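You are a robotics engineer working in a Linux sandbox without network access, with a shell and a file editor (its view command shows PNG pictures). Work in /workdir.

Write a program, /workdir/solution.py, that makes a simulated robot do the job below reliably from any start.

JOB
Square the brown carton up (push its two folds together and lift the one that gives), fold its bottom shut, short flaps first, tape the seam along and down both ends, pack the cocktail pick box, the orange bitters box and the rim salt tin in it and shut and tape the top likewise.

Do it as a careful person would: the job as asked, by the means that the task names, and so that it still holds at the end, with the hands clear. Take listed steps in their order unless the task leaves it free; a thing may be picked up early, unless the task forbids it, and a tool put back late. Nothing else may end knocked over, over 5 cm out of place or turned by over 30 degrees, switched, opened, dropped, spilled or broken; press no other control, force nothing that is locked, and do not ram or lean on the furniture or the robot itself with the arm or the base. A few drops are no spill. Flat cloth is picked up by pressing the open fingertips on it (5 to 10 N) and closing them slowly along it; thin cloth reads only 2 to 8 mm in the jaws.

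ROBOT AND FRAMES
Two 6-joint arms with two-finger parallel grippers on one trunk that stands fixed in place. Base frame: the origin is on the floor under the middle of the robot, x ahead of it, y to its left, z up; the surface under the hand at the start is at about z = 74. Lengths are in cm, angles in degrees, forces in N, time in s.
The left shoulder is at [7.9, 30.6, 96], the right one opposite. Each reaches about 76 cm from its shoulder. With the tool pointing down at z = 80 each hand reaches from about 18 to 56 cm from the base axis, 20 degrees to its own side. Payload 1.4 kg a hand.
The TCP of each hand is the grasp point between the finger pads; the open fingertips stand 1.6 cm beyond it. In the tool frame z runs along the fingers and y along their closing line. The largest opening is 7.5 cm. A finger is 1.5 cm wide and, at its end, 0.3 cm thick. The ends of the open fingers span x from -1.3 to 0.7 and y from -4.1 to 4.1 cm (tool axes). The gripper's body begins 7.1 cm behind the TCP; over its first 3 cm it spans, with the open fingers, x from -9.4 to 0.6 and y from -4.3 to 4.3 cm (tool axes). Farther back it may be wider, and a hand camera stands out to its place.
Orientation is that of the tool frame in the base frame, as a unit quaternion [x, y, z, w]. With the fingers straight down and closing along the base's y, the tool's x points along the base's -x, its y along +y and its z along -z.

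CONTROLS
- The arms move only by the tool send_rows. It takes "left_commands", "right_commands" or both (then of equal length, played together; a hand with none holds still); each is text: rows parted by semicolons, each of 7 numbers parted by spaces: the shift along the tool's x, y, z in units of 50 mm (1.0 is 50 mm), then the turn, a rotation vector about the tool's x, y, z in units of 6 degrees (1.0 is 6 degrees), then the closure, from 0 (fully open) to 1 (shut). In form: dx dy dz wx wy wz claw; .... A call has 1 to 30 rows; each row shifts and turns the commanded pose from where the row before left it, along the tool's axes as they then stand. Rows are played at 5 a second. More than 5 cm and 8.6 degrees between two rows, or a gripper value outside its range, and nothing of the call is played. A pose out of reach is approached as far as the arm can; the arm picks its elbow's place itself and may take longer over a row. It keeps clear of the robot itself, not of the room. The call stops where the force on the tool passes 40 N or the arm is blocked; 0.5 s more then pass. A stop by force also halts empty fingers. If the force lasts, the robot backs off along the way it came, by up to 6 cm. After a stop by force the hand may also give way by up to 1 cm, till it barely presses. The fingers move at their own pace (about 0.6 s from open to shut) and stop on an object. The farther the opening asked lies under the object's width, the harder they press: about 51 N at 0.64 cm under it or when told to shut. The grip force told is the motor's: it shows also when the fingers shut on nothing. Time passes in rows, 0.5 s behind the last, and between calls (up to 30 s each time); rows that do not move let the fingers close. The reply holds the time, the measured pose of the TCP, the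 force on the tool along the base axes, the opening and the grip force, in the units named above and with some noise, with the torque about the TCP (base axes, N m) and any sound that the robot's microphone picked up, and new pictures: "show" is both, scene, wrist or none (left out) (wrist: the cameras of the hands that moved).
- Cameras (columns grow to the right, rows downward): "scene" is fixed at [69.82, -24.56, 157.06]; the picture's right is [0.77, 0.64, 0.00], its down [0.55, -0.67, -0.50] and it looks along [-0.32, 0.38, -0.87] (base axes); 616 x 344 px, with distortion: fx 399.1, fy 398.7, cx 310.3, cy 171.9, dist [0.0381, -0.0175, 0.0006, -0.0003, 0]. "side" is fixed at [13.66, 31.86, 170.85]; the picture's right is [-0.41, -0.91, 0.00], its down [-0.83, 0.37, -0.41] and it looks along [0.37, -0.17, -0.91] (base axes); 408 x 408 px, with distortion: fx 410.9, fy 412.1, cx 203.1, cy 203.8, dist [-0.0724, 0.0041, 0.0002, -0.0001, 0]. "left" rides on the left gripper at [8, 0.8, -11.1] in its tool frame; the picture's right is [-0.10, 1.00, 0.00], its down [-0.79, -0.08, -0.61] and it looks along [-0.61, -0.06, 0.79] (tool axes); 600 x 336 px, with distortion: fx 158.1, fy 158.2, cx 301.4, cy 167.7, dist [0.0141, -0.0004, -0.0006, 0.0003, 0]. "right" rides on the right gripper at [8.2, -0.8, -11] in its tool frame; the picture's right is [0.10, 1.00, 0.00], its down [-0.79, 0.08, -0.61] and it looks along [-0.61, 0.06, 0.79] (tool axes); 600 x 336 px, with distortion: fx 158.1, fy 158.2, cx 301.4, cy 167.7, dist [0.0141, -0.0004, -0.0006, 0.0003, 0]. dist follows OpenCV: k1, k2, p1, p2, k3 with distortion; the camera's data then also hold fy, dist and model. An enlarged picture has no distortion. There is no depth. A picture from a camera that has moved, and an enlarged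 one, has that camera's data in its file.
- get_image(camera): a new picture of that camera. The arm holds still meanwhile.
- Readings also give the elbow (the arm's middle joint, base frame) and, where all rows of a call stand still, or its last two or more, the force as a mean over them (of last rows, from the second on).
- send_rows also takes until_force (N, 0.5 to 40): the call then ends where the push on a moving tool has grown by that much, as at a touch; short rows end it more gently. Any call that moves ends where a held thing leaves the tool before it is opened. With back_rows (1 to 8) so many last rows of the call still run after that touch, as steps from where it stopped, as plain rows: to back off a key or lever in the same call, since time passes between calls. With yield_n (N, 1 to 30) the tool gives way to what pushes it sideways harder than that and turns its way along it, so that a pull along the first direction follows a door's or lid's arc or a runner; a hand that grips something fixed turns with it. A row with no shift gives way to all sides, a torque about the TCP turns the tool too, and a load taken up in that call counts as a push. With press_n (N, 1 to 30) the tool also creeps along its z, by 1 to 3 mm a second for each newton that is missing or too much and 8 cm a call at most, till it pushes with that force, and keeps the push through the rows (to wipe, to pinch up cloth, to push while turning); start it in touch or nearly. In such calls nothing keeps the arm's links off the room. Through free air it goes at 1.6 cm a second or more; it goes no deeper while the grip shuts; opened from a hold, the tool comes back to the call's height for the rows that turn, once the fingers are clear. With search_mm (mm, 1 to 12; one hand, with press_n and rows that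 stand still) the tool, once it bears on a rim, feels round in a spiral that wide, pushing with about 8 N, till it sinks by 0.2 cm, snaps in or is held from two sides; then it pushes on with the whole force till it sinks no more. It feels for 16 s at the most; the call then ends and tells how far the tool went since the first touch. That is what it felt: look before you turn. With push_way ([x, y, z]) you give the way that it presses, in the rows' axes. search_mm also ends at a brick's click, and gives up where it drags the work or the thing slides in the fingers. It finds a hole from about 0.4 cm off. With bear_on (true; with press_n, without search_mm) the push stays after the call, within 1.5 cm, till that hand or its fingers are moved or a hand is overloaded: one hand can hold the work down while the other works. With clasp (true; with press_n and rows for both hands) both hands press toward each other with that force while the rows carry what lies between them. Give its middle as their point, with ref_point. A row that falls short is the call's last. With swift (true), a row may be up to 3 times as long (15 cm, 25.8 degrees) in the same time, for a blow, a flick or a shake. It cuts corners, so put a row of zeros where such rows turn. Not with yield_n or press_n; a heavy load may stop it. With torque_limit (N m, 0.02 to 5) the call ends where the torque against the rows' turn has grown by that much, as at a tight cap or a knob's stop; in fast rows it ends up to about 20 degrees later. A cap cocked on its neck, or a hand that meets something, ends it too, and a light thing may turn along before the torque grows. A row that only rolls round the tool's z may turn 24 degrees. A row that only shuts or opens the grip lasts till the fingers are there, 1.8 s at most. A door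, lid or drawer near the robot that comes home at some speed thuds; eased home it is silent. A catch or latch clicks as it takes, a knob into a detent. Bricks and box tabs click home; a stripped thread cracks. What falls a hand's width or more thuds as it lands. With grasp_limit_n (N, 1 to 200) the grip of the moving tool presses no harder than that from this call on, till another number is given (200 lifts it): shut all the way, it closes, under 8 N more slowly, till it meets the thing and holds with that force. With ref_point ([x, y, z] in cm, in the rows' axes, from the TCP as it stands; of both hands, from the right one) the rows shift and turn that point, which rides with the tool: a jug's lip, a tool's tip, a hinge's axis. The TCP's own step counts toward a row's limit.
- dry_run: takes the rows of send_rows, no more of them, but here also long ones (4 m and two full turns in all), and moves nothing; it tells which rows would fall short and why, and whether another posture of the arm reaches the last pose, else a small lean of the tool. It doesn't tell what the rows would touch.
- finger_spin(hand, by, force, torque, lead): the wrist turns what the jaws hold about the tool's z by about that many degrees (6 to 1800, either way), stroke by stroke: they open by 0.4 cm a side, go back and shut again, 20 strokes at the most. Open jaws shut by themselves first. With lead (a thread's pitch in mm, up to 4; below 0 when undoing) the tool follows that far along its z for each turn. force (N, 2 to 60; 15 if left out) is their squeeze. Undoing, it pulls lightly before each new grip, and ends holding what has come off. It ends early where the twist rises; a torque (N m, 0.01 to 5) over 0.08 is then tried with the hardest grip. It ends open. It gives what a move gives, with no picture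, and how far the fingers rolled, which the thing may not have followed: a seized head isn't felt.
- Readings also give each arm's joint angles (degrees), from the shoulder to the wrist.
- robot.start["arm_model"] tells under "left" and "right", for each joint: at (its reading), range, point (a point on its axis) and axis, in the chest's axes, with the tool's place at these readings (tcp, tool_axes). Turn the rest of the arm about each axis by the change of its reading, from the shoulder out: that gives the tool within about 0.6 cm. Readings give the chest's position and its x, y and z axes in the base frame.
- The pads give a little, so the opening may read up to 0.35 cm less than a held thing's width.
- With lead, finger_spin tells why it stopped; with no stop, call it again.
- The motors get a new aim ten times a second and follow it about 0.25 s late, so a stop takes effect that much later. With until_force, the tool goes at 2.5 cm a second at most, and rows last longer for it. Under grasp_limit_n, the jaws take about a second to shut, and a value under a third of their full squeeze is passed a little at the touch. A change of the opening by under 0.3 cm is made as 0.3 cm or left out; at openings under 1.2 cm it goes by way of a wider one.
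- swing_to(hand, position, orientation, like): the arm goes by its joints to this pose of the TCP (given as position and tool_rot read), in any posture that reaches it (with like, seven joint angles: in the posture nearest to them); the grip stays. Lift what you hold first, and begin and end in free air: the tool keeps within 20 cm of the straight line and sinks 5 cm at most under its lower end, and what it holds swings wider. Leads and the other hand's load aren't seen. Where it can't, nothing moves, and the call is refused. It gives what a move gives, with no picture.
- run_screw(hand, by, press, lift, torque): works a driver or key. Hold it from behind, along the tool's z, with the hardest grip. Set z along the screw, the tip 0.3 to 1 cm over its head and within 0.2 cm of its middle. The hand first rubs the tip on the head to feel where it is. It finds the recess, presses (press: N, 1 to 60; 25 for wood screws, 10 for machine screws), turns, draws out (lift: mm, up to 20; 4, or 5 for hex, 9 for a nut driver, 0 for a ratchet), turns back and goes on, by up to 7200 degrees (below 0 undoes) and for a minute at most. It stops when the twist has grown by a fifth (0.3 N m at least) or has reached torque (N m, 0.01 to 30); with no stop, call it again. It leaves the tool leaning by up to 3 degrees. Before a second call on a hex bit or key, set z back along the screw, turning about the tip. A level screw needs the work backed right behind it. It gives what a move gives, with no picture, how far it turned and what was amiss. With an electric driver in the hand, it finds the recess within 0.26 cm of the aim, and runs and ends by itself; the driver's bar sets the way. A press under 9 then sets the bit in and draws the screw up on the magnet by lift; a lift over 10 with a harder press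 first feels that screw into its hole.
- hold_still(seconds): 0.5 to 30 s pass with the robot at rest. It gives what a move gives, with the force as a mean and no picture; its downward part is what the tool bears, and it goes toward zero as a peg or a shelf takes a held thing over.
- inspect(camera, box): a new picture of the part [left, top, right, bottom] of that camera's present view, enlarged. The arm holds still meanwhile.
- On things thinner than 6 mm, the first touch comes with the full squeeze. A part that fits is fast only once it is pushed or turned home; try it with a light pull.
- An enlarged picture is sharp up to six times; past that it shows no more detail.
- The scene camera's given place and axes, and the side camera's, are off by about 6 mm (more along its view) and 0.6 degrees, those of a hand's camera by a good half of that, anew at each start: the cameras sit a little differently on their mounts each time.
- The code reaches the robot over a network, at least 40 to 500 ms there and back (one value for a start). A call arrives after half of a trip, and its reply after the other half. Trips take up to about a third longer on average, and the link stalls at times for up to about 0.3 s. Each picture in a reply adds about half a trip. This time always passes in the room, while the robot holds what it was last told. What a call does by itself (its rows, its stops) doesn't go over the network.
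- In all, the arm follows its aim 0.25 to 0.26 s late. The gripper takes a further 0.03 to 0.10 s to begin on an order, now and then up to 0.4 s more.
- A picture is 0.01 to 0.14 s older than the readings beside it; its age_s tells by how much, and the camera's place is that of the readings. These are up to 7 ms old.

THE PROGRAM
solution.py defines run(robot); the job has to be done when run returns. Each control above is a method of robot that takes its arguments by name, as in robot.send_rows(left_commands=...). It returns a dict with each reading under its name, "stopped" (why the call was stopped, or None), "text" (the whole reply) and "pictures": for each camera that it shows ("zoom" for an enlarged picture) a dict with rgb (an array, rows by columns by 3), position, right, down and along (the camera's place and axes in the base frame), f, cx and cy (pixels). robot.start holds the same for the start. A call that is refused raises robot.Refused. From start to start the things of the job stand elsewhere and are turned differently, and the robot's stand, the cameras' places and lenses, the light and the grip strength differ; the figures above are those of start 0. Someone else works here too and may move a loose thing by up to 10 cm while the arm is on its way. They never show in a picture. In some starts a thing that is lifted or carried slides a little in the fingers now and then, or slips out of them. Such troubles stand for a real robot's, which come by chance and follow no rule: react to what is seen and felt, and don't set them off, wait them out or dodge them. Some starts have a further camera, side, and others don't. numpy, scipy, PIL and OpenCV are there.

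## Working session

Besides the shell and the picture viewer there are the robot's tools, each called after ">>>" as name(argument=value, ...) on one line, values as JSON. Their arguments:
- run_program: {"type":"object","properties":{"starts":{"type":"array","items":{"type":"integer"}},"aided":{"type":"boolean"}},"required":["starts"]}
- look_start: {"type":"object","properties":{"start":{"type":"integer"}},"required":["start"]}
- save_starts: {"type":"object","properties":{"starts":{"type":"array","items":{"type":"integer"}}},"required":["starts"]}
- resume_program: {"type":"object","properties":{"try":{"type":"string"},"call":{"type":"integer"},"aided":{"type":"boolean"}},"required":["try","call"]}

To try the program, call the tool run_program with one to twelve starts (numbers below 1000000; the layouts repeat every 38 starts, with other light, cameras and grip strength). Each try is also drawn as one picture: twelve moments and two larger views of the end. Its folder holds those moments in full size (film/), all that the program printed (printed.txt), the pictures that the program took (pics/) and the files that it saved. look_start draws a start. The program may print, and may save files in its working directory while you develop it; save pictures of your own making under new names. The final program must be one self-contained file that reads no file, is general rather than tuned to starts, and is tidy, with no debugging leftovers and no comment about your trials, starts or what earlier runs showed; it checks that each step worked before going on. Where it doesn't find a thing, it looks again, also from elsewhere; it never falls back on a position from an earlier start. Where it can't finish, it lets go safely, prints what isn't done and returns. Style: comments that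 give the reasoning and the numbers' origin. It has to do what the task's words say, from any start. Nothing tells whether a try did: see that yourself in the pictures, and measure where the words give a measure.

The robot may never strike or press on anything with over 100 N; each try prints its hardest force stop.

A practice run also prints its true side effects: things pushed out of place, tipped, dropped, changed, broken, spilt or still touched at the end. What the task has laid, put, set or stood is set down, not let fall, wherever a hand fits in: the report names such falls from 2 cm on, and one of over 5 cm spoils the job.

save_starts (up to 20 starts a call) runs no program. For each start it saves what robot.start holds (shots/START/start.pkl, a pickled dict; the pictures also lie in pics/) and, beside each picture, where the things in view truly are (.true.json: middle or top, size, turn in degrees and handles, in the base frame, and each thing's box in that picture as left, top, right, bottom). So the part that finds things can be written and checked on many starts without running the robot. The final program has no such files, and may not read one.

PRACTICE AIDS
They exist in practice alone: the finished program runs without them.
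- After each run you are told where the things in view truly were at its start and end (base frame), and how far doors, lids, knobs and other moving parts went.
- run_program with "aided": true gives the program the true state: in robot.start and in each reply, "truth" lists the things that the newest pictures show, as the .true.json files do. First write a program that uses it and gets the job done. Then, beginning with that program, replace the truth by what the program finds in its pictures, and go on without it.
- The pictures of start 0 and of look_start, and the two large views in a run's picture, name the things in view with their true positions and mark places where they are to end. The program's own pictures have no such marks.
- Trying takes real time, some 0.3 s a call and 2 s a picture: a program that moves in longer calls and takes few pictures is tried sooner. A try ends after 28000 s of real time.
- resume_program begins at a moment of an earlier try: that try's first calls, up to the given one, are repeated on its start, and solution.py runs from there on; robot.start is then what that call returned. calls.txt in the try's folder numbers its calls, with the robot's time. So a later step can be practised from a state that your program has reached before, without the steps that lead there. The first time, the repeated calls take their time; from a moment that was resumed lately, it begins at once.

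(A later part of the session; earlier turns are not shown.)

```bash
cd /workdir/src && cat l_handle.py n_pack.py z_job.py
```

```text
# ---------------------------------------------------------------- taking up and setting down

GUN_WEIGHT, GUN_MIDDLE = 3.6, vec(2.5, -.5, 0)
LIFT = 5.
MISSES = [shift(1.5 * cos(way), 1.5 * sin(way), 0) for way in (0, 120, 240)]  # a thing lands a little off its aim


def nearer_hand(t):
    return min(HANDS, key=lambda hand: norm(MOUNT[hand] - place(t)))


def locate(bench, name, hand=None):
    """Find a loose thing anew; if it does not show from here, look for it with that hand's camera."""
    views = pictures(bench)
    for _ in range(3):
        t, model, others = bench.poses[name], bench.models[name], bench.solids(name)
        x, share, count = fit(lambda x: moved(slid(t, x), model), (2, 2, 10), views, others)
        results = [(share * (count > 10), slid(t, x))]
        if first(results[0]) < .5:
            results += [find(model, views, vec(*place(t)[:2], TABLE + base + RESTS[name]), 16, TURNS[name], others)[::-1]
                        for base in (BOARD, 0)]
        share, t = max(results, key=first)
        note('locate', name, share, len(results), terr(name, t))
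        if share > .35:
            alike = np.round((heading(bench.poses[name]) - heading(t)) / PERIODS[name]) * PERIODS[name]
            bench.poses[name] = t @ rz(alike)
            return
        views += tour(bench, hand or nearer_hand(t), place(bench.poses[name]), 3)
    raise Trouble(f"the {name} is lost from sight")


def grasping(name, tools, liking=0., grasps=None):
    """Come down on a thing with open jaws. Played backward, it is letting go."""
    above = shift(0, 0, LIFT) @ tools
    return Stroke(table_of([above, shift(0, 0, LIFT / 2) @ tools, tools]), 3 * [MODELS[name]], min(WIDTHS[name] + 2.6, WIDE),
                  touching=10, liking=liking, grasps=np.arange(len(tools)) if grasps is None else grasps)


@functools.cache
def grasp_tools(name):
    """The ways to hold a thing, as the tool's poses in its frame, and how they are liked.

    Leaning sideways, the hand reaches farther. Its hold is then good enough only to fetch the thing.
    """
    along, heights = {TAPE_GUN: ((-6.5, -8, -10), [-1.6]), PICKS: (np.arange(-3, 3.1, .75), [-.3]),
                      BITTERS: (range(-3, 4), (-.4, .7)), SALT: ([-.2], (-.4, .6))}[name]
    gun = name == TAPE_GUN
    square = choices(along, heights, (0, 180) if gun else [0], (-50, -40, -30, -20, -10, *range(0, 33, 4)), [0])
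    leaning = choices([0], [0], [0], range(-45, 31, 15), (-30, -18, 18, 30))
    x, z, yaw, pitch, lean = np.hstack([square, leaning]) if name == BITTERS else square
    return (tips_at(x, HANDLE_Y * gun, z, rz(yaw) @ rx(lean) @ ry(pitch) @ DOWN),
            -np.abs(pitch) / 300 - np.abs(x) / 40 - (z - z.min()) / 12 - np.abs(lean) / 100)


@functools.cache
def any_grasp(name):
    tools, liking = grasp_tools(name)
    grasps, alike = choices(range(len(tools)), range(0, 360, PERIODS[name]))
    grasps = grasps.astype(int)
    return grasping(name, rz(alike) @ tools[grasps], liking[grasps], grasps)


def matching(takes, leaves):
    """The merit of the best plans for taking and for leaving a thing that hold it alike, and those plans."""
    best = {plan.grasp: plan for plan in leaves[::-1]}
    pairs = [(plan, best[plan.grasp]) for plan in takes if plan.grasp in best]
    return max([(min(a.merit, b.merit), (a, b)) for a, b in pairs], key=liked, default=(-1, ()))


def reach_for(bench, name, planner):
    """Bring a hand over the thing, and see that it has stayed put meanwhile. Returns the planner's plans."""
    for _ in range(4):
        t = bench.poses[name]
        merit, plans = planner(t)
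        if not plans:
            raise Trouble(f"the hands cannot get at the {name}")
        note('take', name, merit, plans[0].hand)
        bench.ready(plans[0])
        locate(bench, name, plans[0].hand)
        change = bench.poses[name] @ inv(t)
        if norm(at(change @ t, BALLS[name][:, :3]) - at(t, BALLS[name][:, :3])).max() < 1.2:
            plans[0].frames = change @ plans[0].frames
            bench.ready(plans[0])
            return plans
    raise Trouble(f"the {name} does not stay put")


def take(bench, name, plan):
    rig, hand, t = bench.rig, plan.hand, bench.poses[name]
    bench.play([plan])
    bench.grip({hand: 0}, grasp_limit_n=200 if name == TAPE_GUN else 15)  # the goods' boxes are thin
    held = inv(plan.frames[-1] @ plan.tools[-1]) @ t
    bench.held[hand] = name, held, plan
    if not holds(bench, hand):
        del bench.held[hand]
        bench.grip({hand: WIDE})
        bench.play([plan], STEPS[::-1])
        raise Trouble(f"the fingers have missed the {name}")
    bench.homes.setdefault(name, bench.poses.pop(name))
    bench.cargo[hand] = cargo_of(name, held)
    rig.borne[hand] = [(at(held, GUN_MIDDLE), GUN_WEIGHT * EZ) if name == TAPE_GUN else (place(held), EZ)]
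    rig.move({hand: bench.postures(plan)[::-1]}, 5)


def cargo_of(name, held):
    return np.column_stack([at(held, BALLS[name][:, :3]), BALLS[name][:, 3]])


def holds(bench, hand):
    """Tell whether the jaws are as wide as the thing. The pads give a little; jaws that lean on it stay wider."""
    name, held, _ = bench.held[hand]
    return -.6 < bench.rig.opening(hand) - WIDTHS[name] < .4 + 2.5 * abs(held[1, 2])


def let_go(bench, hand, width):
    del bench.held[hand]
    bench.cargo[hand], bench.rig.borne[hand] = NOTHING, []
    bench.rig.move({hand: [bench.rig.aim[hand]]}, 4)
    bench.grip({hand: width})


def set_down(bench, plan):
    hand, name = plan.hand, bench.held[plan.hand][0]
    bench.clear_way(plan)
    bench.go(hand, bench.postures(plan)[0], 15)
    bench.rig.move({hand: bench.postures(plan)}, 4)
    let_go(bench, hand, plan.stroke.widths[-1])
    bench.poses[name] = plan.frames[-1]
    bench.play([plan], STEPS[::-1], 8)


def empty_hands(bench):
    """Put what is still held back where it was taken from, and find what has fallen."""
    for hand, (name, held, plan) in list(bench.held.items()):
        if holds(bench, hand):
            set_down(bench, plan)
        else:
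            t = bench.rig.tool(hand) @ held
            let_go(bench, hand, WIDE)
            bench.poses[name] = shift(t[0, 3], t[1, 3], TABLE + RESTS[name]) @ rz(heading(t))
            bench.draw_back()
            locate(bench, name)


def fetching(bench, name, hand, start):
    """The planner for taking the thing from the start to some goal."""
    def plans(t):
        return bench.plans(hand, any_grasp(name), t, [name], 200)

    takes = plans(start)
    return lambda goal: matching(takes, takes and plans(goal))


def transfer(bench, name, goal):
    plans = reach_for(bench, name, lambda t: max([fetching(bench, name, hand, t)(goal) for hand in HANDS], key=liked))
    take(bench, name, plans[0])
    set_down(bench, plans[1])
    locate(bench, name)


def resting_places(bench, name):
    """Poses in which the thing lies free, wholly on a board or wholly on the table; roomy and near ones first."""
    t, balls = bench.poses[name], BALLS[name]
    x, y, turn, base = choices(range(-30, 31, 2), range(-30, 31, 2), np.arange(0, PERIODS[name], 20) - PERIODS[name] // 40 * 20, (0, BOARD))
    poses = shift(t[0, 3] + x, t[1, 3] + y, TABLE + base + RESTS[name]) @ rz(heading(t) + turn)
    points, foot = at(poses, balls[:, :3]), balls[:, 3] > RESTS[name] - .1
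    off_boards = gaps(points[:, foot] * (1, 1, 0) + TABLE * EZ, bench.solids(*set(bench.poses) - {GUN_BOARD, GIFT_BOARD}))
    room = np.minimum.reduce([
        np.where(base > 0, 9 * (off_boards.max(1) < .1), (off_boards - balls[foot, 3]).min(1) + 1),
        gaps(points[:, foot], bench.off_table).min(1) - .5,
        (gaps(points, bench.solids(name, GUN_BOARD, GIFT_BOARD) + bench.walls + TRUNK) - balls[:, 3]).min(1)])
    order = np.argsort(np.hypot(x, y) + np.abs(turn) / 15 + 100 * (room < 3))
    return poses[order[room[order] > 1.2]]


def leaving_free(name, bench):
    """The planner that tells how well a place of the carton lets the hands get at the thing."""
    def plan(frame):
        return max([best_plan(supposing(bench, frame), hand, any_grasp(name), bench.poses[name], [name]) for hand in HANDS], key=first)
    return plan


def within_reach(bench, name, planner):
    """If the planner cannot well take the thing where it lies, lay it where it can."""
    for _ in range(3):
        t, frame = bench.poses[name], bench.poses[CARTON]
        if (merit := planner(t)[0]) > .3:
            return
        if not leaving_free(name, bench)(frame)[1]:
            position(bench, functools.partial(leaving_free, name))
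            raise Trouble(f"the {name} lies too close to the carton")  # the step has to be planned anew
        fetchers = [fetching(bench, name, hand, t) for hand in HANDS]
        judges = [lambda goal, miss=miss: planner(goal @ miss)[0] for miss in MISSES]
        goal, better = best_of(resting_places(bench, name), judges + [lambda goal: max(fetch(goal)[0] for fetch in fetchers)], .7)
        note('fetch', name, merit, better, goal is not None and (place(goal) - place(t), heading(goal) - heading(t)))
        if goal is None or better < merit + .1:
            return
        transfer(bench, name, goal)


# ---------------------------------------------------------------- packing
# The whole hand goes into the carton. It fits only lengthwise, and leaning toward the middle line.
# The two tall goods keep out of the sweep of the short flap at -y, so that this can be creased deep.

FLOOR = -HINGE[1] + THICK / 2
RIM = HINGE[0] + FLAP
BERTHS = {PICKS: (-3.2, -3.5), BITTERS: (2.1, 2), SALT: (-3.4, 6.1)}  # or mirrored across the middle line


def berth(name, side):
    x, y = BERTHS[name]
    return shift(side * x, y, FLOOR + RESTS[name]) @ rz(90)


def packing(bench, name, side):
    """Lower the thing on the middle line, then swing it out to its berth.

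    Above the rim the hand may be tilted, since the arm cannot hold it upright so high. The thing
    is let go a little above the floor, which keeps the hand's camera off the rim.
    """
    tools, goal = grasp_tools(name)[0], berth(name, side)
    ways, yaws = ([180], (11, 17, 23)) if name == SALT else ((0, 180), [0])
    grasps, way, yaw, lean, drop, entry = choices(np.flatnonzero((tools[:, 0, 2] < 0) & (tools[:, 1, 2] == 0)), ways, yaws, vec(-6, 0, 6) + {PICKS: 21, BITTERS: 8, SALT: 11}[name], (1, 1.5), range(0, 360, 60))
    grasps, steps, outward = grasps.astype(int), [], np.sign(goal[0, 3])
    for lift in np.linspace(RIM - FLOOR + 2.5, 0, 12):
        out, high = np.interp(lift, (2.5, 9), (1, 0)), np.interp(lift, (11, 19), (0, 1))
        steps.append(shift(goal[0, 3] * out, goal[1, 3] * (1 - high / 2), goal[2, 3] + lift + drop)
                     @ rz(entry) @ rx(18 * high) @ rz(-entry) @ ry(-outward * out * lean)
                     @ rz(90 + way - outward * out * yaw) @ tools[grasps])
    scene = bench.models[CARTON] + [part for other in GOODS[:GOODS.index(name)] for part in moved(berth(other, side), MODELS[other])]
    return Stroke(table_of(steps), len(steps) * [scene], WIDTHS[name] + .8, touching=0, liking=-drop / 4, grasps=grasps, slack=.3)


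def packing_planner(bench):
    """The planner for the goods that are still out. In place of plans, it tells how the berths are best laid out."""
    layouts = [(0, bench.side)] if bench.packed else list(itertools.product((0, 180), (1, -1)))
    names = [name for name in GOODS if name not in bench.packed]
    strokes = {side: [packing(bench, name, side) for name in names] for _, side in layouts[:2]}
    near = nearer_hand(bench.poses[names[0]])
    weights = {near: 1, OTHER[near]: .6}  # the other hand may need the goods passed over

    def plan(frame):
        def judge(index, layout):
            hand, (turn, side) = layout
            return weights[hand] * best_plan(bench, hand, strokes[side][index], frame @ rz(turn))[0]

        layout, merit = best_of(itertools.product(HANDS, layouts), [functools.partial(judge, i) for i in range(len(names))])
        return (merit, layout[1]) if layout else (-1, layouts[0])
    return plan


def lower_in(bench, name):
    stand_up(bench)
    turn, bench.side = position(bench, packing_planner)(bench.poses[CARTON])[1]
    turn_frame(bench, turn)
    stroke = packing(bench, name, bench.side)
    packs = {hand: bench.plans(hand, stroke, bench.poses[CARTON], most=999) for hand in HANDS}

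    def planner(t):
        return max([matching(bench.plans(hand, any_grasp(name), t, [name], 999), packs[hand]) for hand in HANDS], key=liked)

    within_reach(bench, name, planner)
    taking, plan = reach_for(bench, name, planner)
    take(bench, name, taking)
    bench.clear_way(plan)
    bench.go(plan.hand, bench.postures(plan)[0], 15)
    look(bench)
    plan.frames = np.broadcast_to(bench.poses[CARTON], plan.tools.shape)
    bench.rig.move({plan.hand: bench.postures(plan)}, 6)
    if not holds(bench, plan.hand):
        raise Trouble(f"the {name} has slipped")
    let_go(bench, plan.hand, plan.stroke.widths[-1])
    bench.poses[name] = t = bench.poses[CARTON] @ berth(name, bench.side)
    bench.play([plan], STEPS[::-1], 7)
    _, share, count = fit(lambda x: moved(slid(t, x), MODELS[name]), (2, 2, 10), look(bench), bench.solids(name))
    note('packed', name, share, count, terr(name, t))
    if count > 30 and share < .2:  # mostly, the walls hide much of it
        locate(bench, name)


def put_in(bench, name):
    def inside():
        return (np.abs(place(inv(bench.poses[CARTON]) @ bench.poses[name])) < (7.5, 10.5, 9)).all()

    if not inside():
        lower_in(bench, name)
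    if not inside():
        raise Trouble(f"the {name} is not in the carton")
    bench.packed[name] = bench.poses.pop(name)


# ---------------------------------------------------------------- the job

JOB = [("find the things", survey),
       ("square the carton up", square_up),
       ("fold its bottom shut", fold_shut),
       ("tape the bottom", tape_seam),
       ("turn it over", turn_over),
       *[(f"pack the {name}", functools.partial(put_in, name=name)) for name in GOODS],
       ("fold its top shut", fold_shut),
       ("tape the top", tape_seam),
       ("put the tape gun back", put_gun_back)]


def persist(bench, step):
    """Do a step, taking stock after each mishap. Returns the last mishap if it cannot be done."""
    mishap = None
    for _ in range(4):
        try:
            if mishap and step is not survey:
                empty_hands(bench)
                bench.draw_back()
                look(bench)
            step(bench)
            return None
        except (Trouble, bench.rig.robot.Refused) as reason:
            note('MISHAP', repr(reason), where())
            mishap = reason
    return mishap


def run(robot):
    bench = Bench(Rig(robot))
    for done, (_, step) in enumerate(JOB):
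        if mishap := persist(bench, step):
            with contextlib.suppress(Trouble, robot.Refused):
                empty_hands(bench)
            print(f"Stopped: {mishap}. Not done: " + "; ".join(what for what, _ in JOB[done:]))
            break
    if CARTON in bench.poses:
        bench.draw_back()
```

```bash
cd /workdir/src && cat m_tape.py
```

```text
# ---------------------------------------------------------------- taping
# The seam's frame lies on the shut flaps, with x the way that the gun travels.

SEAM = shift(0, 0, HINGE[0] + THICK / 2) @ rz(90)
END, LEG = 10.5 + THICK, 5.5  # the end walls' outer faces, and how far the tape goes down them
# Only with the hand's camera toward its nose can the wrist hang the gun nose down.
# Held square, the gun tapes in the most places; the hand reaches farther if it leans.
GUN_GRASPS = shift(-4.6, HANDLE_Y, 0) @ ry(vec(0, 15, -15)) @ rz(180) @ DOWN
PRESSING = 4  # the number of steps in which the long flaps are pressed shut
EDGE, CUTTING = 3, 4  # at the far end: the step that rounds the edge, and the number of those that finish and cut the tape


def gun_stroke(steps, scene, held, liking):
    """Each step is the roller's (x, z), how far the nose points forward, and the roller's (x, z) force."""
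    tools = [SEAM @ shift(x, 0, z) @ ry(-lean) @ aligned_to(-EZ, EY) @ pose(-ROLLER) @ inv(held) for x, z, lean, *_ in steps]
    return Stroke(table_of(tools), len(steps) * [scene], forces=[SEAM[:3, :3] @ (ahead, 0, up) for *_, ahead, up in steps],
                  touch=at(held, ROLLER), cargo=cargo_of(TAPE_GUN, held), liking=liking)


def taping(bench, held):
    """The strokes of the hand that holds the carton and of the gun: at the near end, along the top, at the far end.

    The tape sticks only under a few newtons, more than the carton's friction on the table takes.
    So the other hand presses on the flaps ahead of the gun at first, and beside it at last.
    """
    upper, lower, r = bench.folds["upper"], bench.folds["lower"], ROLLER_RADIUS
    shut = carton_model(90, SHUT, lower)
    near, far = vec(8, 16, 25), vec(-56, -64, -72)  # so that the gun's frame and its blade clear the end walls
    # At an edge, the roller is let round it before the push changes direction, or it would catch there.
    steps = PRESSING * [(-END - r - 3, -LEG, near, 0, 0)] + [
        (-END - r - .5, -LEG, near, 0, 0), (-END - r, -LEG, near, 4, 0), (-END - r, -3.7, near, 4, 0), (-END - r, -.5, near, 4, 0),
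        (-END - r, r, near, 4, 0), (-END + 1.3, r + .2, near, 0, 0), (-END + 1.7, r, near, 0, -7), (-5.5, r, near, 0, -8)]
    y, yaw, pitch, flip = choices((0, 2, 4), (-30, -15, 0, 15, 30), range(-60, 61, 15), (90, 270))
    holding = [(7.2, 7, 0), (7.2, 3.2, 2), (6, 1.7, 10)] + (len(steps) - 3) * [(5, .3, 15)]
    ahead = Stroke(table_of([tips_at(0, y, SEAM[2, 3] + z, rz(yaw) @ rx(pitch) @ rz(flip) @ DOWN) for _, z, _ in holding]),
                   [carton_model(90, np.maximum(upper, fold), lower) for fold in (0, 54, 70)] + (len(steps) - 3) * [shut],
                   [width for width, *_ in holding], [-force * EZ for *_, force in holding], touching=4, liking=-np.abs(yaw) / 150 - y / 15)
    near_end = ahead, gun_stroke(steps, shut, held, -np.abs(near - 16) / 100)

    steps = [(-5, r, 12, 0, -8), (-1, r, -10, 0, -9), (3.5, r, -35, 0, -8), (8, r, far, 0, -6)]
    top = gun_stroke(steps, shut, held, -np.abs(far + 64) / 100)

    steps = 2 * [(8, r, far, 0, -6)] + [
        (END - .6, r, far, 0, -6), (END + r + .2, -1.5, far, 0, 0), (END + r, -1.8, far, -4, -1), (END + r, -2.8, far, -4, -1),
        (END + r, -LEG, far, -4, 0), (END + r, -LEG, -45, -4, 0), (END + r + .9, -LEG, -26, -3, 0), (END + r + 3.5, -LEG, -26, 0, 0)]
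    turn = any_way((8, 22, 38, 52, 66))
    way, x, y = choices(range(len(turn)), (-5.2, 0, 5.2), (-5.5, -2, 2, 6))
    heights = [3] + (len(steps) - 1) * [.3]
    beside = Stroke(table_of([tips_at(x, y, SEAM[2, 3] + z, turn[way.astype(int)]) for z in heights]), len(steps) * [shut],
                    forces=[-14 * (z < 1) * EZ for z in heights], liking=-np.abs(x) / 40 - np.abs(y - 1) / 30)
    return near_end, top, (beside, gun_stroke(steps, shut, held, -np.abs(far + 64) / 100))


def gun_taking(bench, grasp, t):
    return best_plan(bench, RIGHT, grasping(TAPE_GUN, grasp[None]), t, [TAPE_GUN])


def seam_planner(held, bench):
    """The planner for taping from whichever end is handier. Its plans are those for the near end."""
    (near_end, top, far_end), things = taping(bench, held), (CARTON, TAPE_GUN)

    def plan(frame):
        merit = 1
        for stroke in (far_end[1], near_end[1], top):
            if (merit := min(merit, best_plan(bench, RIGHT, stroke, frame, things)[0])) < 0:
                return -1, ()
        near, plans = both_plans(bench, near_end, frame, things)
        merit = min(merit, near, both_plans(bench, far_end, frame, things, None)[0] if plans else -1)
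        return (merit, plans) if merit > 0 else (-1, ())
    return lambda frame: max(plan(frame), plan(frame @ rz(180)), key=first)


def rolled(bench, plans, part):
    """Play these steps, and tell whether the tape was heard running off the roll without parting."""
    bench.rig.heard = ""
    bench.play(plans, part, speed=4)
    return "rip" in bench.rig.heard and "snap" not in bench.rig.heard


def round_edge(bench, plans):
    """The tape's pull may hold the roller back on the far edge. It is urged on until it drops round it."""
    gun = plans[-1]
    for urge in range(6):
        gun.extra_force = urge * gun.frames[0, :3, :3] @ SEAM[:3, 0]
        bench.play(plans, STEPS[EDGE - (not urge):EDGE + 1], speed=4)
        note('edge', urge, bench.lag(gun, EDGE))
        if bench.lag(gun, EDGE)[2] > -.8:
            break
    gun.extra_force = np.zeros(3)


def lay_strip(bench):
    """One pass of the gun. Tells for each stretch of its way whether the tape has run in one piece."""
    held = bench.held[RIGHT][1]
    holder, gun = plans = begin(bench, seam_planner(held, bench), "tape it")
    (_, top, far_end), frame = taping(bench, held), gun.frames[0]
    along, last = best_plan(bench, RIGHT, top, frame)[1], both_plans(bench, far_end, frame, most=None)[1]
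    if not along or not last:
        raise Trouble("the gun cannot get along the seam")
    bench.play(plans, STEPS[:PRESSING], speed=4)
    bench.play(plans, STEPS[PRESSING:PRESSING + 3], speed=3)  # the tape parts and starts anew where it leaves the bottom's strip
    ran = [rolled(bench, plans, STEPS[PRESSING + 3:PRESSING + 4]), rolled(bench, plans, STEPS[PRESSING + 4:])]
    ran[-1] &= norm(bench.lag(gun, -1)) < 3
    if not all(ran):
        note(ran, bench.lag(gun, -1))
        gun.frames, gun.extra_force = gun.frames @ pose(SEAM[:3, :3] @ (-1, 0, 1.2)), -gun.forces()  # backward, the roller would dig in
        bench.play([gun], STEPS[::-1])
        bench.play([holder], STEPS[:1])
        return ran
    set_carton(bench, upper=SHUT)
    bench.play([holder], STEPS[:1])
    bench.stand_by(LEFT, along[0])
    ran.append(rolled(bench, along, STEPS[:]))
    holder, gun = last
    bench.grip({LEFT: 0})
    bench.play([gun], STEPS[:1])
    try:
        bench.go(LEFT, bench.postures(holder)[0])
    except Trouble:  # the tape has to be cut, held or not
        last = [gun]
    bench.play(last, STEPS[:2], speed=4)
    round_edge(bench, last)
    bench.play(last, STEPS[EDGE + 1:-CUTTING], speed=4)
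    ran.append("snap" not in bench.rig.heard)
    note(ran, bench.lag(gun, -CUTTING - 1), ctruth())
    with contextlib.suppress(Blocked):  # the robot may leave out the last bit, where the arms are closest
        bench.play(last, STEPS[-CUTTING:], speed=4)
    with bench.attempt(last):
        if holder in last:
            bench.play([holder], STEPS[:1])
        bench.stand_by(LEFT, gun)
    return ran


def shows_tape(bench, views, face, along):
    """Tell whether a band along the x of this face of the carton is of a clearly stronger colour than the card beside it.

    If the views do not show the face, a hand's camera is brought round to it. What none can see is given the benefit of the doubt.
    """
    face, (x, y) = bench.poses[CARTON] @ face, np.meshgrid(along, (-1.2, 1.2, -5, 5))
    points, middle, side = at(face, np.stack([x, y, 0 * x], -1)), at(face, np.mean(along) * EX), face[:3, 2]

    def more_views():
        for slant, hand in itertools.product((55, 74), HANDS):
            for posture in lookouts(bench, hand, middle, 2, side, slant):
                with contextlib.suppress(Trouble):
                    bench.go(hand, posture)
                    view = bench.rig.view(hand)
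                    bench.stand_by(hand)
                    yield [view]

    for some in itertools.chain([views], more_views()):
        if some := [view for view in some if unit(place(view.eye) - middle) @ side > cos(75)]:
            strength = np.ma.array([norm(view.read(view.chroma, view.project(points))) for view in some],
                                   mask=[~view.shows(points, bench.solids(CARTON)) for view in some])
            ratios = strength[:, :2] / np.ma.median(strength[:, 2:], (1, 2), keepdims=True)
            if ratios.count() > len(along):
                note('tape ratio', float(np.ma.median(ratios)), *[view.camera for view in some])
                return np.ma.median(ratios) > 1.2
    note('tape unseen')
    return True


def is_taped(bench):
    views = look(bench, alternatives=[dict(upper=(54, 90, 54, 90))])
    halves = [(rz(turn) @ SEAM, np.arange(1, 10., 2)) for turn in (0, 180)]
    legs = [(face @ shift(END, 0, 0) @ ry(90), np.linspace(2.5, 3.7, 5)) for face, _ in halves]
    return all(shows_tape(bench, views, *band) for band in halves + legs)


def station_planner(grasp, bench):
    """The planner for taping in a place that leaves the gun free to be taken."""
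    seam = seam_planner(inv(grasp), bench)

    def plan(frame):
        merit, plans = seam(frame)
        return (merit, plans) if plans and gun_taking(supposing(bench, frame), grasp, bench.poses[TAPE_GUN])[1] else (-1, ())
    return plan


def lay_out(bench):
    """Bring the gun and the carton to places that suit one way of holding the gun. Returns the planner for taking it so."""
    for grasp in GUN_GRASPS:
        taking = functools.partial(gun_taking, bench, grasp)
        within_reach(bench, TAPE_GUN, taking)
        if taking(bench.poses[TAPE_GUN])[1] and position(bench, functools.partial(station_planner, grasp))(bench.poses[CARTON])[1]:
            return taking
    raise Trouble("there is no room for taping")


def tape_seam(bench):
    for _ in range(3):
        fold_shut(bench)
        rest, = reach_for(bench, TAPE_GUN, lay_out(bench))
        take(bench, TAPE_GUN, rest)
        ran = lay_strip(bench)
        set_down(bench, rest)
        bench.draw_back()
        if is_taped(bench) and all(ran):
            set_carton(bench, upper=SHUT)
            return
        if upright(bench) and not any(ran):  # a flap may stand up farther than the pictures tell
            fold_pair(bench, {0: LEVEL, 2: LEVEL})
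    raise Trouble("the tape does not stick")


def put_gun_back(bench):
    home, t = bench.homes[TAPE_GUN], bench.poses[TAPE_GUN]
    if norm(place(t) - place(home)) > 2 or abs(wrap(heading(t) - heading(home))) > 12:
        transfer(bench, TAPE_GUN, home)
```

```bash
cd /workdir/src && cat i_carton.py
```

```text
# ---------------------------------------------------------------- keeping track of the carton

def set_carton(bench, frame=None, **folds):
    """Note where the carton is and how it is folded (the arguments of carton_model)."""
    bench.folds.update(folds)
    bench.models[CARTON] = carton_model(**bench.folds)
    if frame is not None:
        bench.poses[CARTON] = frame


def turn_frame(bench, turn):
    """Count the carton's walls from its other side, if the turn is 180 degrees."""
    set_carton(bench, bench.poses[CARTON] @ rz(turn), upper=np.roll(bench.folds["upper"], turn // 90))


def pictures(bench):
    return [bench.rig.view(camera) for camera in (*bench.rig.seats, *HANDS)]


def look(bench, flaps=(), skew=1., alternatives=()):
    """Find the carton anew, with the angles of these upper flaps; skew is the doubt about its squareness.

    The alternatives are other ways in which it may stand or be folded. A flap seen against the
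    carton has no outline, so an alternative has to match clearly better than what is expected.
    """
    views, others, results = pictures(bench), bench.solids(CARTON), []
    spread = [2, 2, 8, skew] + [10 if i in flaps else .01 for i in range(4)]

    def try_out(frame, opening, upper, lower, doubt=.05):
        x, share, count = fit(lambda x: moved(slid(frame, x), carton_model(opening + x[3], upper + x[4:], lower)),
                              spread, views, others)
        results.append((share * (count > 40) - doubt, slid(frame, x), dict(opening=opening + x[3], upper=upper + x[4:], lower=lower)))

    states = [{"frame": bench.poses[CARTON], **bench.folds, **change} for change in (dict(doubt=0), *alternatives)]
    for state in states:
        try_out(**state)
    sheared = [] if braced(bench) or upright(bench) else [states[0] | way | dict(doubt=.05) for way in shears(bench)]
    toppled = [states[0] | dict(frame=resting(bench, bench.poses[CARTON] @ turned(turn)), doubt=.12) for turn in quarter_turns(bench)]
    for group in (states, sheared, toppled):
        if max(map(first, results)) > .62:
            break
        for state in group:
            level = pose(r=state["frame"][:3, :3])
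            model = moved(level, carton_model(state["opening"], state["upper"], state["lower"]))
            for guess in guesses(model, views, place(state["frame"]), 22, range(-88, 89, 8), others):
                try_out(**state | dict(frame=guess @ level))
    if flaps:  # every fold gets its turn in the place that was found
        found = max(results, key=first)[1]
        for state in states:
            try_out(**state | dict(frame=found))
    share, frame, folds = max(results, key=first)
    note('look', vec(*map(first, results)) * 10, (place(frame) - place(bench.poses[CARTON]))[:2], folds['opening'], folds['upper'][list(flaps)], cerr(frame, folds['opening']))
    if share < .35:
        raise Trouble("the carton does not look as it should")
    set_carton(bench, frame, **folds)
    return views


def lowest(frames, points):
    return at(frames, points)[..., 2].min(-1)


def resting(bench, frame):
    return shift(0, 0, TABLE - lowest(frame, edge_points(bench.models[CARTON]))) @ frame


def quarter_turns(bench):
    """The rotation vectors, in the carton's frame, that lay it on each of its upright faces."""
    up, inward = bench.poses[CARTON][2, :3], [EZ, -EZ] + [wall_frame(i, bench.folds["opening"])[:3, 0] for i in range(4)]
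    return [unit(np.cross(way, up)) * np.degrees(np.arccos(way @ up)) for way in inward if abs(way @ up) < .5]


def opened(bench, frame, opening):
    """The lying carton's frame once it has opened that far, with its lower wall where it is."""
    return frame @ pose(ahead_of_middle(bench.folds["opening"]) - ahead_of_middle(opening))


def shears(bench):
    return [dict(frame=opened(bench, bench.poses[CARTON], opening), opening=opening) for opening in (88, 75, 101, 60, 42, 24, 7)]


def upright(bench):
    return bench.poses[CARTON][2, 2] > .5


def braced(bench):
    """Until flaps are folded in, a few newtons shear the carton."""
    return max(*bench.folds["upper"], *bench.folds["lower"]) > 60


def spots(bench, frame, turns):
    """Places where the carton, level as in this frame and turned by the turns, stands free; roomy and near ones first."""
    for room, turns in ((2, turns), (1, turns), (1, turns[1:] - np.diff(turns) / 2)):
        x, y, turn = choices(np.arange(20, 63, 1.5 * room), np.arange(-45, 46, 1.5 * room), turns)
        frames = shift(x, y, frame[2, 3]) @ rz(turn) @ pose(r=frame[:3, :3])
        frames = frames[np.argsort(norm(place(frames) - place(frame)) + np.abs(wrap(turn)) / 8)]
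        frames = frames[steady(bench, frames)]
        yield from frames[carton_room(bench, frames) > room]


def steady(bench, frames):
    return gaps(at(frames, edge_points(bench.models[CARTON][:4])[::4]), bench.off_table).min(-1) > 0


def carton_room(bench, frames, model=None):
    return gaps(at(frames, edge_points(model or bench.models[CARTON])[::5]), bench.solids(CARTON) + bench.walls + TRUNK).min(-1)


def best_of(candidates, judges, good=.85):
    """The candidate whose worst merit is highest, and that merit. The longer the search, the less counts as good."""
    best, judges = (None, ENOUGH), list(judges)
    for tried, candidate in enumerate(candidates):
        worst = 1
        for judge in judges:
            worst = min(worst, judge(candidate))
            if worst <= best[1]:
                judges.insert(0, judges.pop(judges.index(judge)))  # it is likely to turn down the next one too
                break
        else:
            best = candidate, worst
        if best[1] >= max(good - tried / 4000, ENOUGH + .1):
            break
    return best


def best_plan(bench, hand, stroke, frames, things=(CARTON,)):
    """The merit of the hand's best plan, and that plan in a list."""
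    plans = bench.plans(hand, stroke, frames, things)[:1]
    return plans[0].merit if plans else -1, plans


def both_plans(bench, strokes, frames, things=(CARTON,), most=60):
    """The merit of the best plans for the left and the right hand's stroke, and those plans."""
    right = bench.plans(RIGHT, strokes[1], frames, things, most)
    return best_pair(right and bench.plans(LEFT, strokes[0], frames, things, most), right)


def begin(bench, planner, what, **doubts):
    """Bring the hands to the carton, and see that it has stayed put meanwhile. Returns their plans."""
    for _ in range(3):
        frame = bench.poses[CARTON]
        merit, plans = planner(frame)
        if not plans:
            raise Trouble(f"the hands cannot get at the carton to {what}")
        note(what, merit, [plan.hand for plan in plans])
        bench.ready(*plans)
        look(bench, **doubts)
        change = bench.poses[CARTON] @ inv(frame)
        if max(norm(place(change @ t) - place(t)) for _, t in moved(frame, bench.models[CARTON])) < 1.2:
            for plan in plans:
                plan.frames = change @ plan.frames
            return plans
        bench.back_out([plan.hand for plan in plans])
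    raise Trouble("the carton does not stay put")


# ---------------------------------------------------------------- carrying the carton

CARRYING = np.array([0, 1] + 11 * [2] + [1, 0])  # step by step: clear of the carton, at it, holding it
LANDINGS = np.array([(1, 1, 4), (1, -1, -4), (-1, 1, -4), (-1, -1, 4)], float)  # how far it may land off its aim, and how turned


def tips_at(x, y, z, turn):
    """The tool, turned so, with the fingertips at that point."""
    return shift(x, y, z) @ turn @ pose(-TIP)


@functools.cache
def gripping_turns():
    """The turns in which shut fingers hold on a wall whose normal is x, and how they are liked.

    The pads grip it head on, and the fingers' backs at a flat angle. In between, the smooth nails slide on it.
    Always a single corner touches, about which the carton can swing.
    """
    around, slant, toward = np.hstack([choices(range(0, 360, 30), [13], [toward for toward in range(0, 360, 30) if toward % 90]),
                                       choices(range(0, 360, 12), (48, 55, 62), (65, 115, 245, 295))])
    return rx(around) @ ry(slant - 90) @ rz(toward) @ DOWN, (slant < 45) / 15 - np.abs(slant - 55) / 1000


def pinch(bench, wall, point, scenes, swinging):
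    """Press a wall, level with the point. From about 15 N on, the tips dig into the card and the wrists give way sideways."""
    (turns, liking), frame = gripping_turns(), wall_frame(wall, bench.folds["opening"])
    if swinging and braced(bench):  # the shut end weighs too little to swing it against the pads or the fingers' ridges
        turns, liking = turns[smooth := (turns[:, 0, 0] > 0) & (turns[:, 0, 2] < .8)], liking[smooth]
    across = unit(place(frame))
    touch = place(frame) + point - across * (point @ frame[:3, 0]) / (across @ frame[:3, 0])
    force = (7 if braced(bench) else 4.5) + 1.2 * len(bench.packed)
    tools = [pose(touch, frame[:3, :3]) @ tips_at(-gap, 0, 0, turns) for gap in (2.5, .35, .35)]
    return Stroke(table_of(tools)[:, CARRYING], scenes, forces=np.outer(CARRYING == 2, -force * across), liking=liking)


def carrier(bench, turn=np.zeros(3)):
    """The planner for carrying the carton between both hands from one frame to another.

    It is pinched toward the side that is to be on top, so that its own weight swings it by the
    turn. Friction stops the swing short; so the carton lands as if it rolled over an edge.
    """
    model, points = bench.models[CARTON], edge_points(bench.models[CARTON])
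    before, after, beyond_ = (bench.poses[CARTON] @ turned(np.outer((0, 1, 1.07 if braced(bench) else 1.03), turn)))[:, 2, :3]
    point = beyond_ * (4.8, 7.5, 3.3)
    swings = pose(point) @ turned(-np.outer(np.interp(range(len(CARRYING)), (3, 9), (1, 0)), turn)) @ pose(-point)
    walls = [wall for wall in range(4) if np.abs([before, after] @ wall_frame(wall, bench.folds["opening"])[:3, 0]).max() < .5]
    pinches = {wall: pinch(bench, wall, point, [moved(swing, model) for swing in swings], turn.any()) for wall in walls}

    def plan(start, goal):
        held, back = start @ inv(swings[0]), start[:3, :3] @ after * (1, 1, 0)
        way = np.concatenate([[held], between(held, pose(3.5 * back) @ goal, 7)])
        for height in (1.5, 7):
            lifted = shift(0, 0, np.maximum.accumulate(TABLE + height - lowest(way @ swings[3:-4], points))) @ way
            if carton_room(bench, lifted @ swings[3:-4]).min() > min(1, carton_room(bench, start) - .1):
                landing = pose(2.5 * back + 1.5 * EZ) @ goal
                frames = np.concatenate([3 * [held], lifted, [landing], 3 * [shift(0, 0, -.15) @ goal]])
                return max([both_plans(bench, (pinches[wall], pinches[(wall + 2) % 4]), frames) for wall in walls], key=liked)
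        return -1, ()
    return plan


def ease(bench, plans):
    """Pushing along their fingers, the hands are so stiff that a few millimetres too many double the pinch."""
    wanted = norm(plans[0].forces()[2])
    felt = -np.mean([bench.rig.force(plan.hand) @ unit(plan.forces()[2]) for plan in plans]) - 3  # less the joints' friction
    for plan in plans:
        plan.extra_force = plan.forces() * min(1 - felt / wanted, 0)


def carry(bench, planner):
    plans = begin(bench, planner, "carry it")
    with bench.attempt(plans):
        bench.play(plans, STEPS[:3], speed=3)
        ease(bench, plans)
        note(ctruth())
        bench.play(plans, STEPS[3:-3], speed=7)
        note(ctruth())
        bench.play(plans, STEPS[-3:-2], speed=4)
        bench.play(plans, STEPS[-2:], speed=4)
    left_behind = [dict(frame=bench.poses[CARTON])] if braced(bench) or upright(bench) else shears(bench)
    set_carton(bench, resting(bench, plans[0].frames[-1]))
    look(bench, skew=5, alternatives=left_behind)
    if not same_way_up(bench.poses[CARTON], plans[0].frames[-1]):
        bench.snagged(plans)


def same_way_up(a, b):
    return norm(a[2, :3] - b[2, :3]) < .1


def next_stop(bench, carrying, goal):
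    """Where the wrists cannot turn the carton as far as the goal in one go, it is set down on the way."""
    frame = bench.poses[CARTON]
    legs = [lambda stop: carrying(frame, stop)[0], lambda stop: carrying(stop, goal)[0]]
    if legs[0](goal) > .3:
        return goal
    stops = list(itertools.islice(spots(bench, between(frame, goal, 2)[0], np.arange(-40, 41, 5)), 1500))
    stop, _ = best_of(stops, legs, .6)
    return best_of(stops, legs[:1], FAIR)[0] if stop is None else stop


def best_spot(bench, judges, turns, good):
    """The place for the carton that the judges like best, and its merit. A tight one is sought ever more finely."""
    goal, merit = best_of(spots(bench, bench.poses[CARTON], turns), judges, good)
    for step in (1, .7, .4):
        if goal is not None and merit < good:
            near = np.array([slid(goal, step * vec(*x)) for x in itertools.product((0, -1, 1), (0, -1, 1), (0, -4, 4))])
            goal, merit = best_of(near[steady(bench, near) & (carton_room(bench, near) > 1)], judges, good)
    return goal, merit


def forgiving(planner, goal):
    """The planner's merit at the goal, made less if it does not last where a carton that is aimed there may land."""
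    if (merit := planner(goal)[0]) < .3:
        return merit
    return min(merit, .3 + .7 * np.mean([merit] + [max(planner(slid(goal, miss))[0], 0) for miss in LANDINGS]))


def supposing(bench, frame):
    """The bench as it would be with the carton in that frame."""
    trial = copy.copy(bench)
    trial.poses = bench.poses | {CARTON: frame}
    return trial


def position(bench, planning):
    """Unless a step can be done where the carton is, carry it to where it can. planning(bench) is its planner."""
    goal = None
    for _ in range(7):
        frame, planner, carrying = bench.poses[CARTON], planning(bench), carrier(bench)
        if (merit := planner(frame)[0]) > FAIR:
            break
        if goal is None or not same_way_up(goal, frame):  # it may have fallen over on the way
            judges = [functools.partial(forgiving, planner), lambda goal: carrying(goal, goal)[0] + .2]
            goal, better = best_spot(bench, judges, np.arange(-90, 91, 10), .7)
        note('position', merit, better, goal is not None and (place(goal)[:2], round(heading(goal, 1)), round(heading(frame, 1))))
        if goal is None or better < merit + .1 or (stop := next_stop(bench, carrying, goal)) is None:
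            break
        carry(bench, lambda start: carrying(start, stop))
        goal = None if stop is goal else goal
    return planning(bench)


def tipping(bench):
    """The planner for a quarter turn that raises the end which is to be shut; about the carton's length, if that does it."""
    frame = bench.poses[CARTON]
    turns = [turn for turn in quarter_turns(bench) if (frame @ turned(turn) - frame)[2, 2] > .5]
    carriers = [(turned(turn), carrier(bench, turn)) for turn in [turn for turn in turns if abs(turn[1]) > 45] or turns]

    def plan(start):
        goals = [(carrying, resting(bench, start @ turn)) for turn, carrying in carriers]
        return max([carrying(start, goal) for carrying, goal in goals if steady(bench, goal) and carton_room(bench, goal) > 1],
                   key=liked, default=(-1, ()))
    return plan


def stand_up(bench):
    for _ in range(6):
        if upright(bench):
            return
        carry(bench, position(bench, tipping))
    raise Trouble("the carton does not stand up")
```

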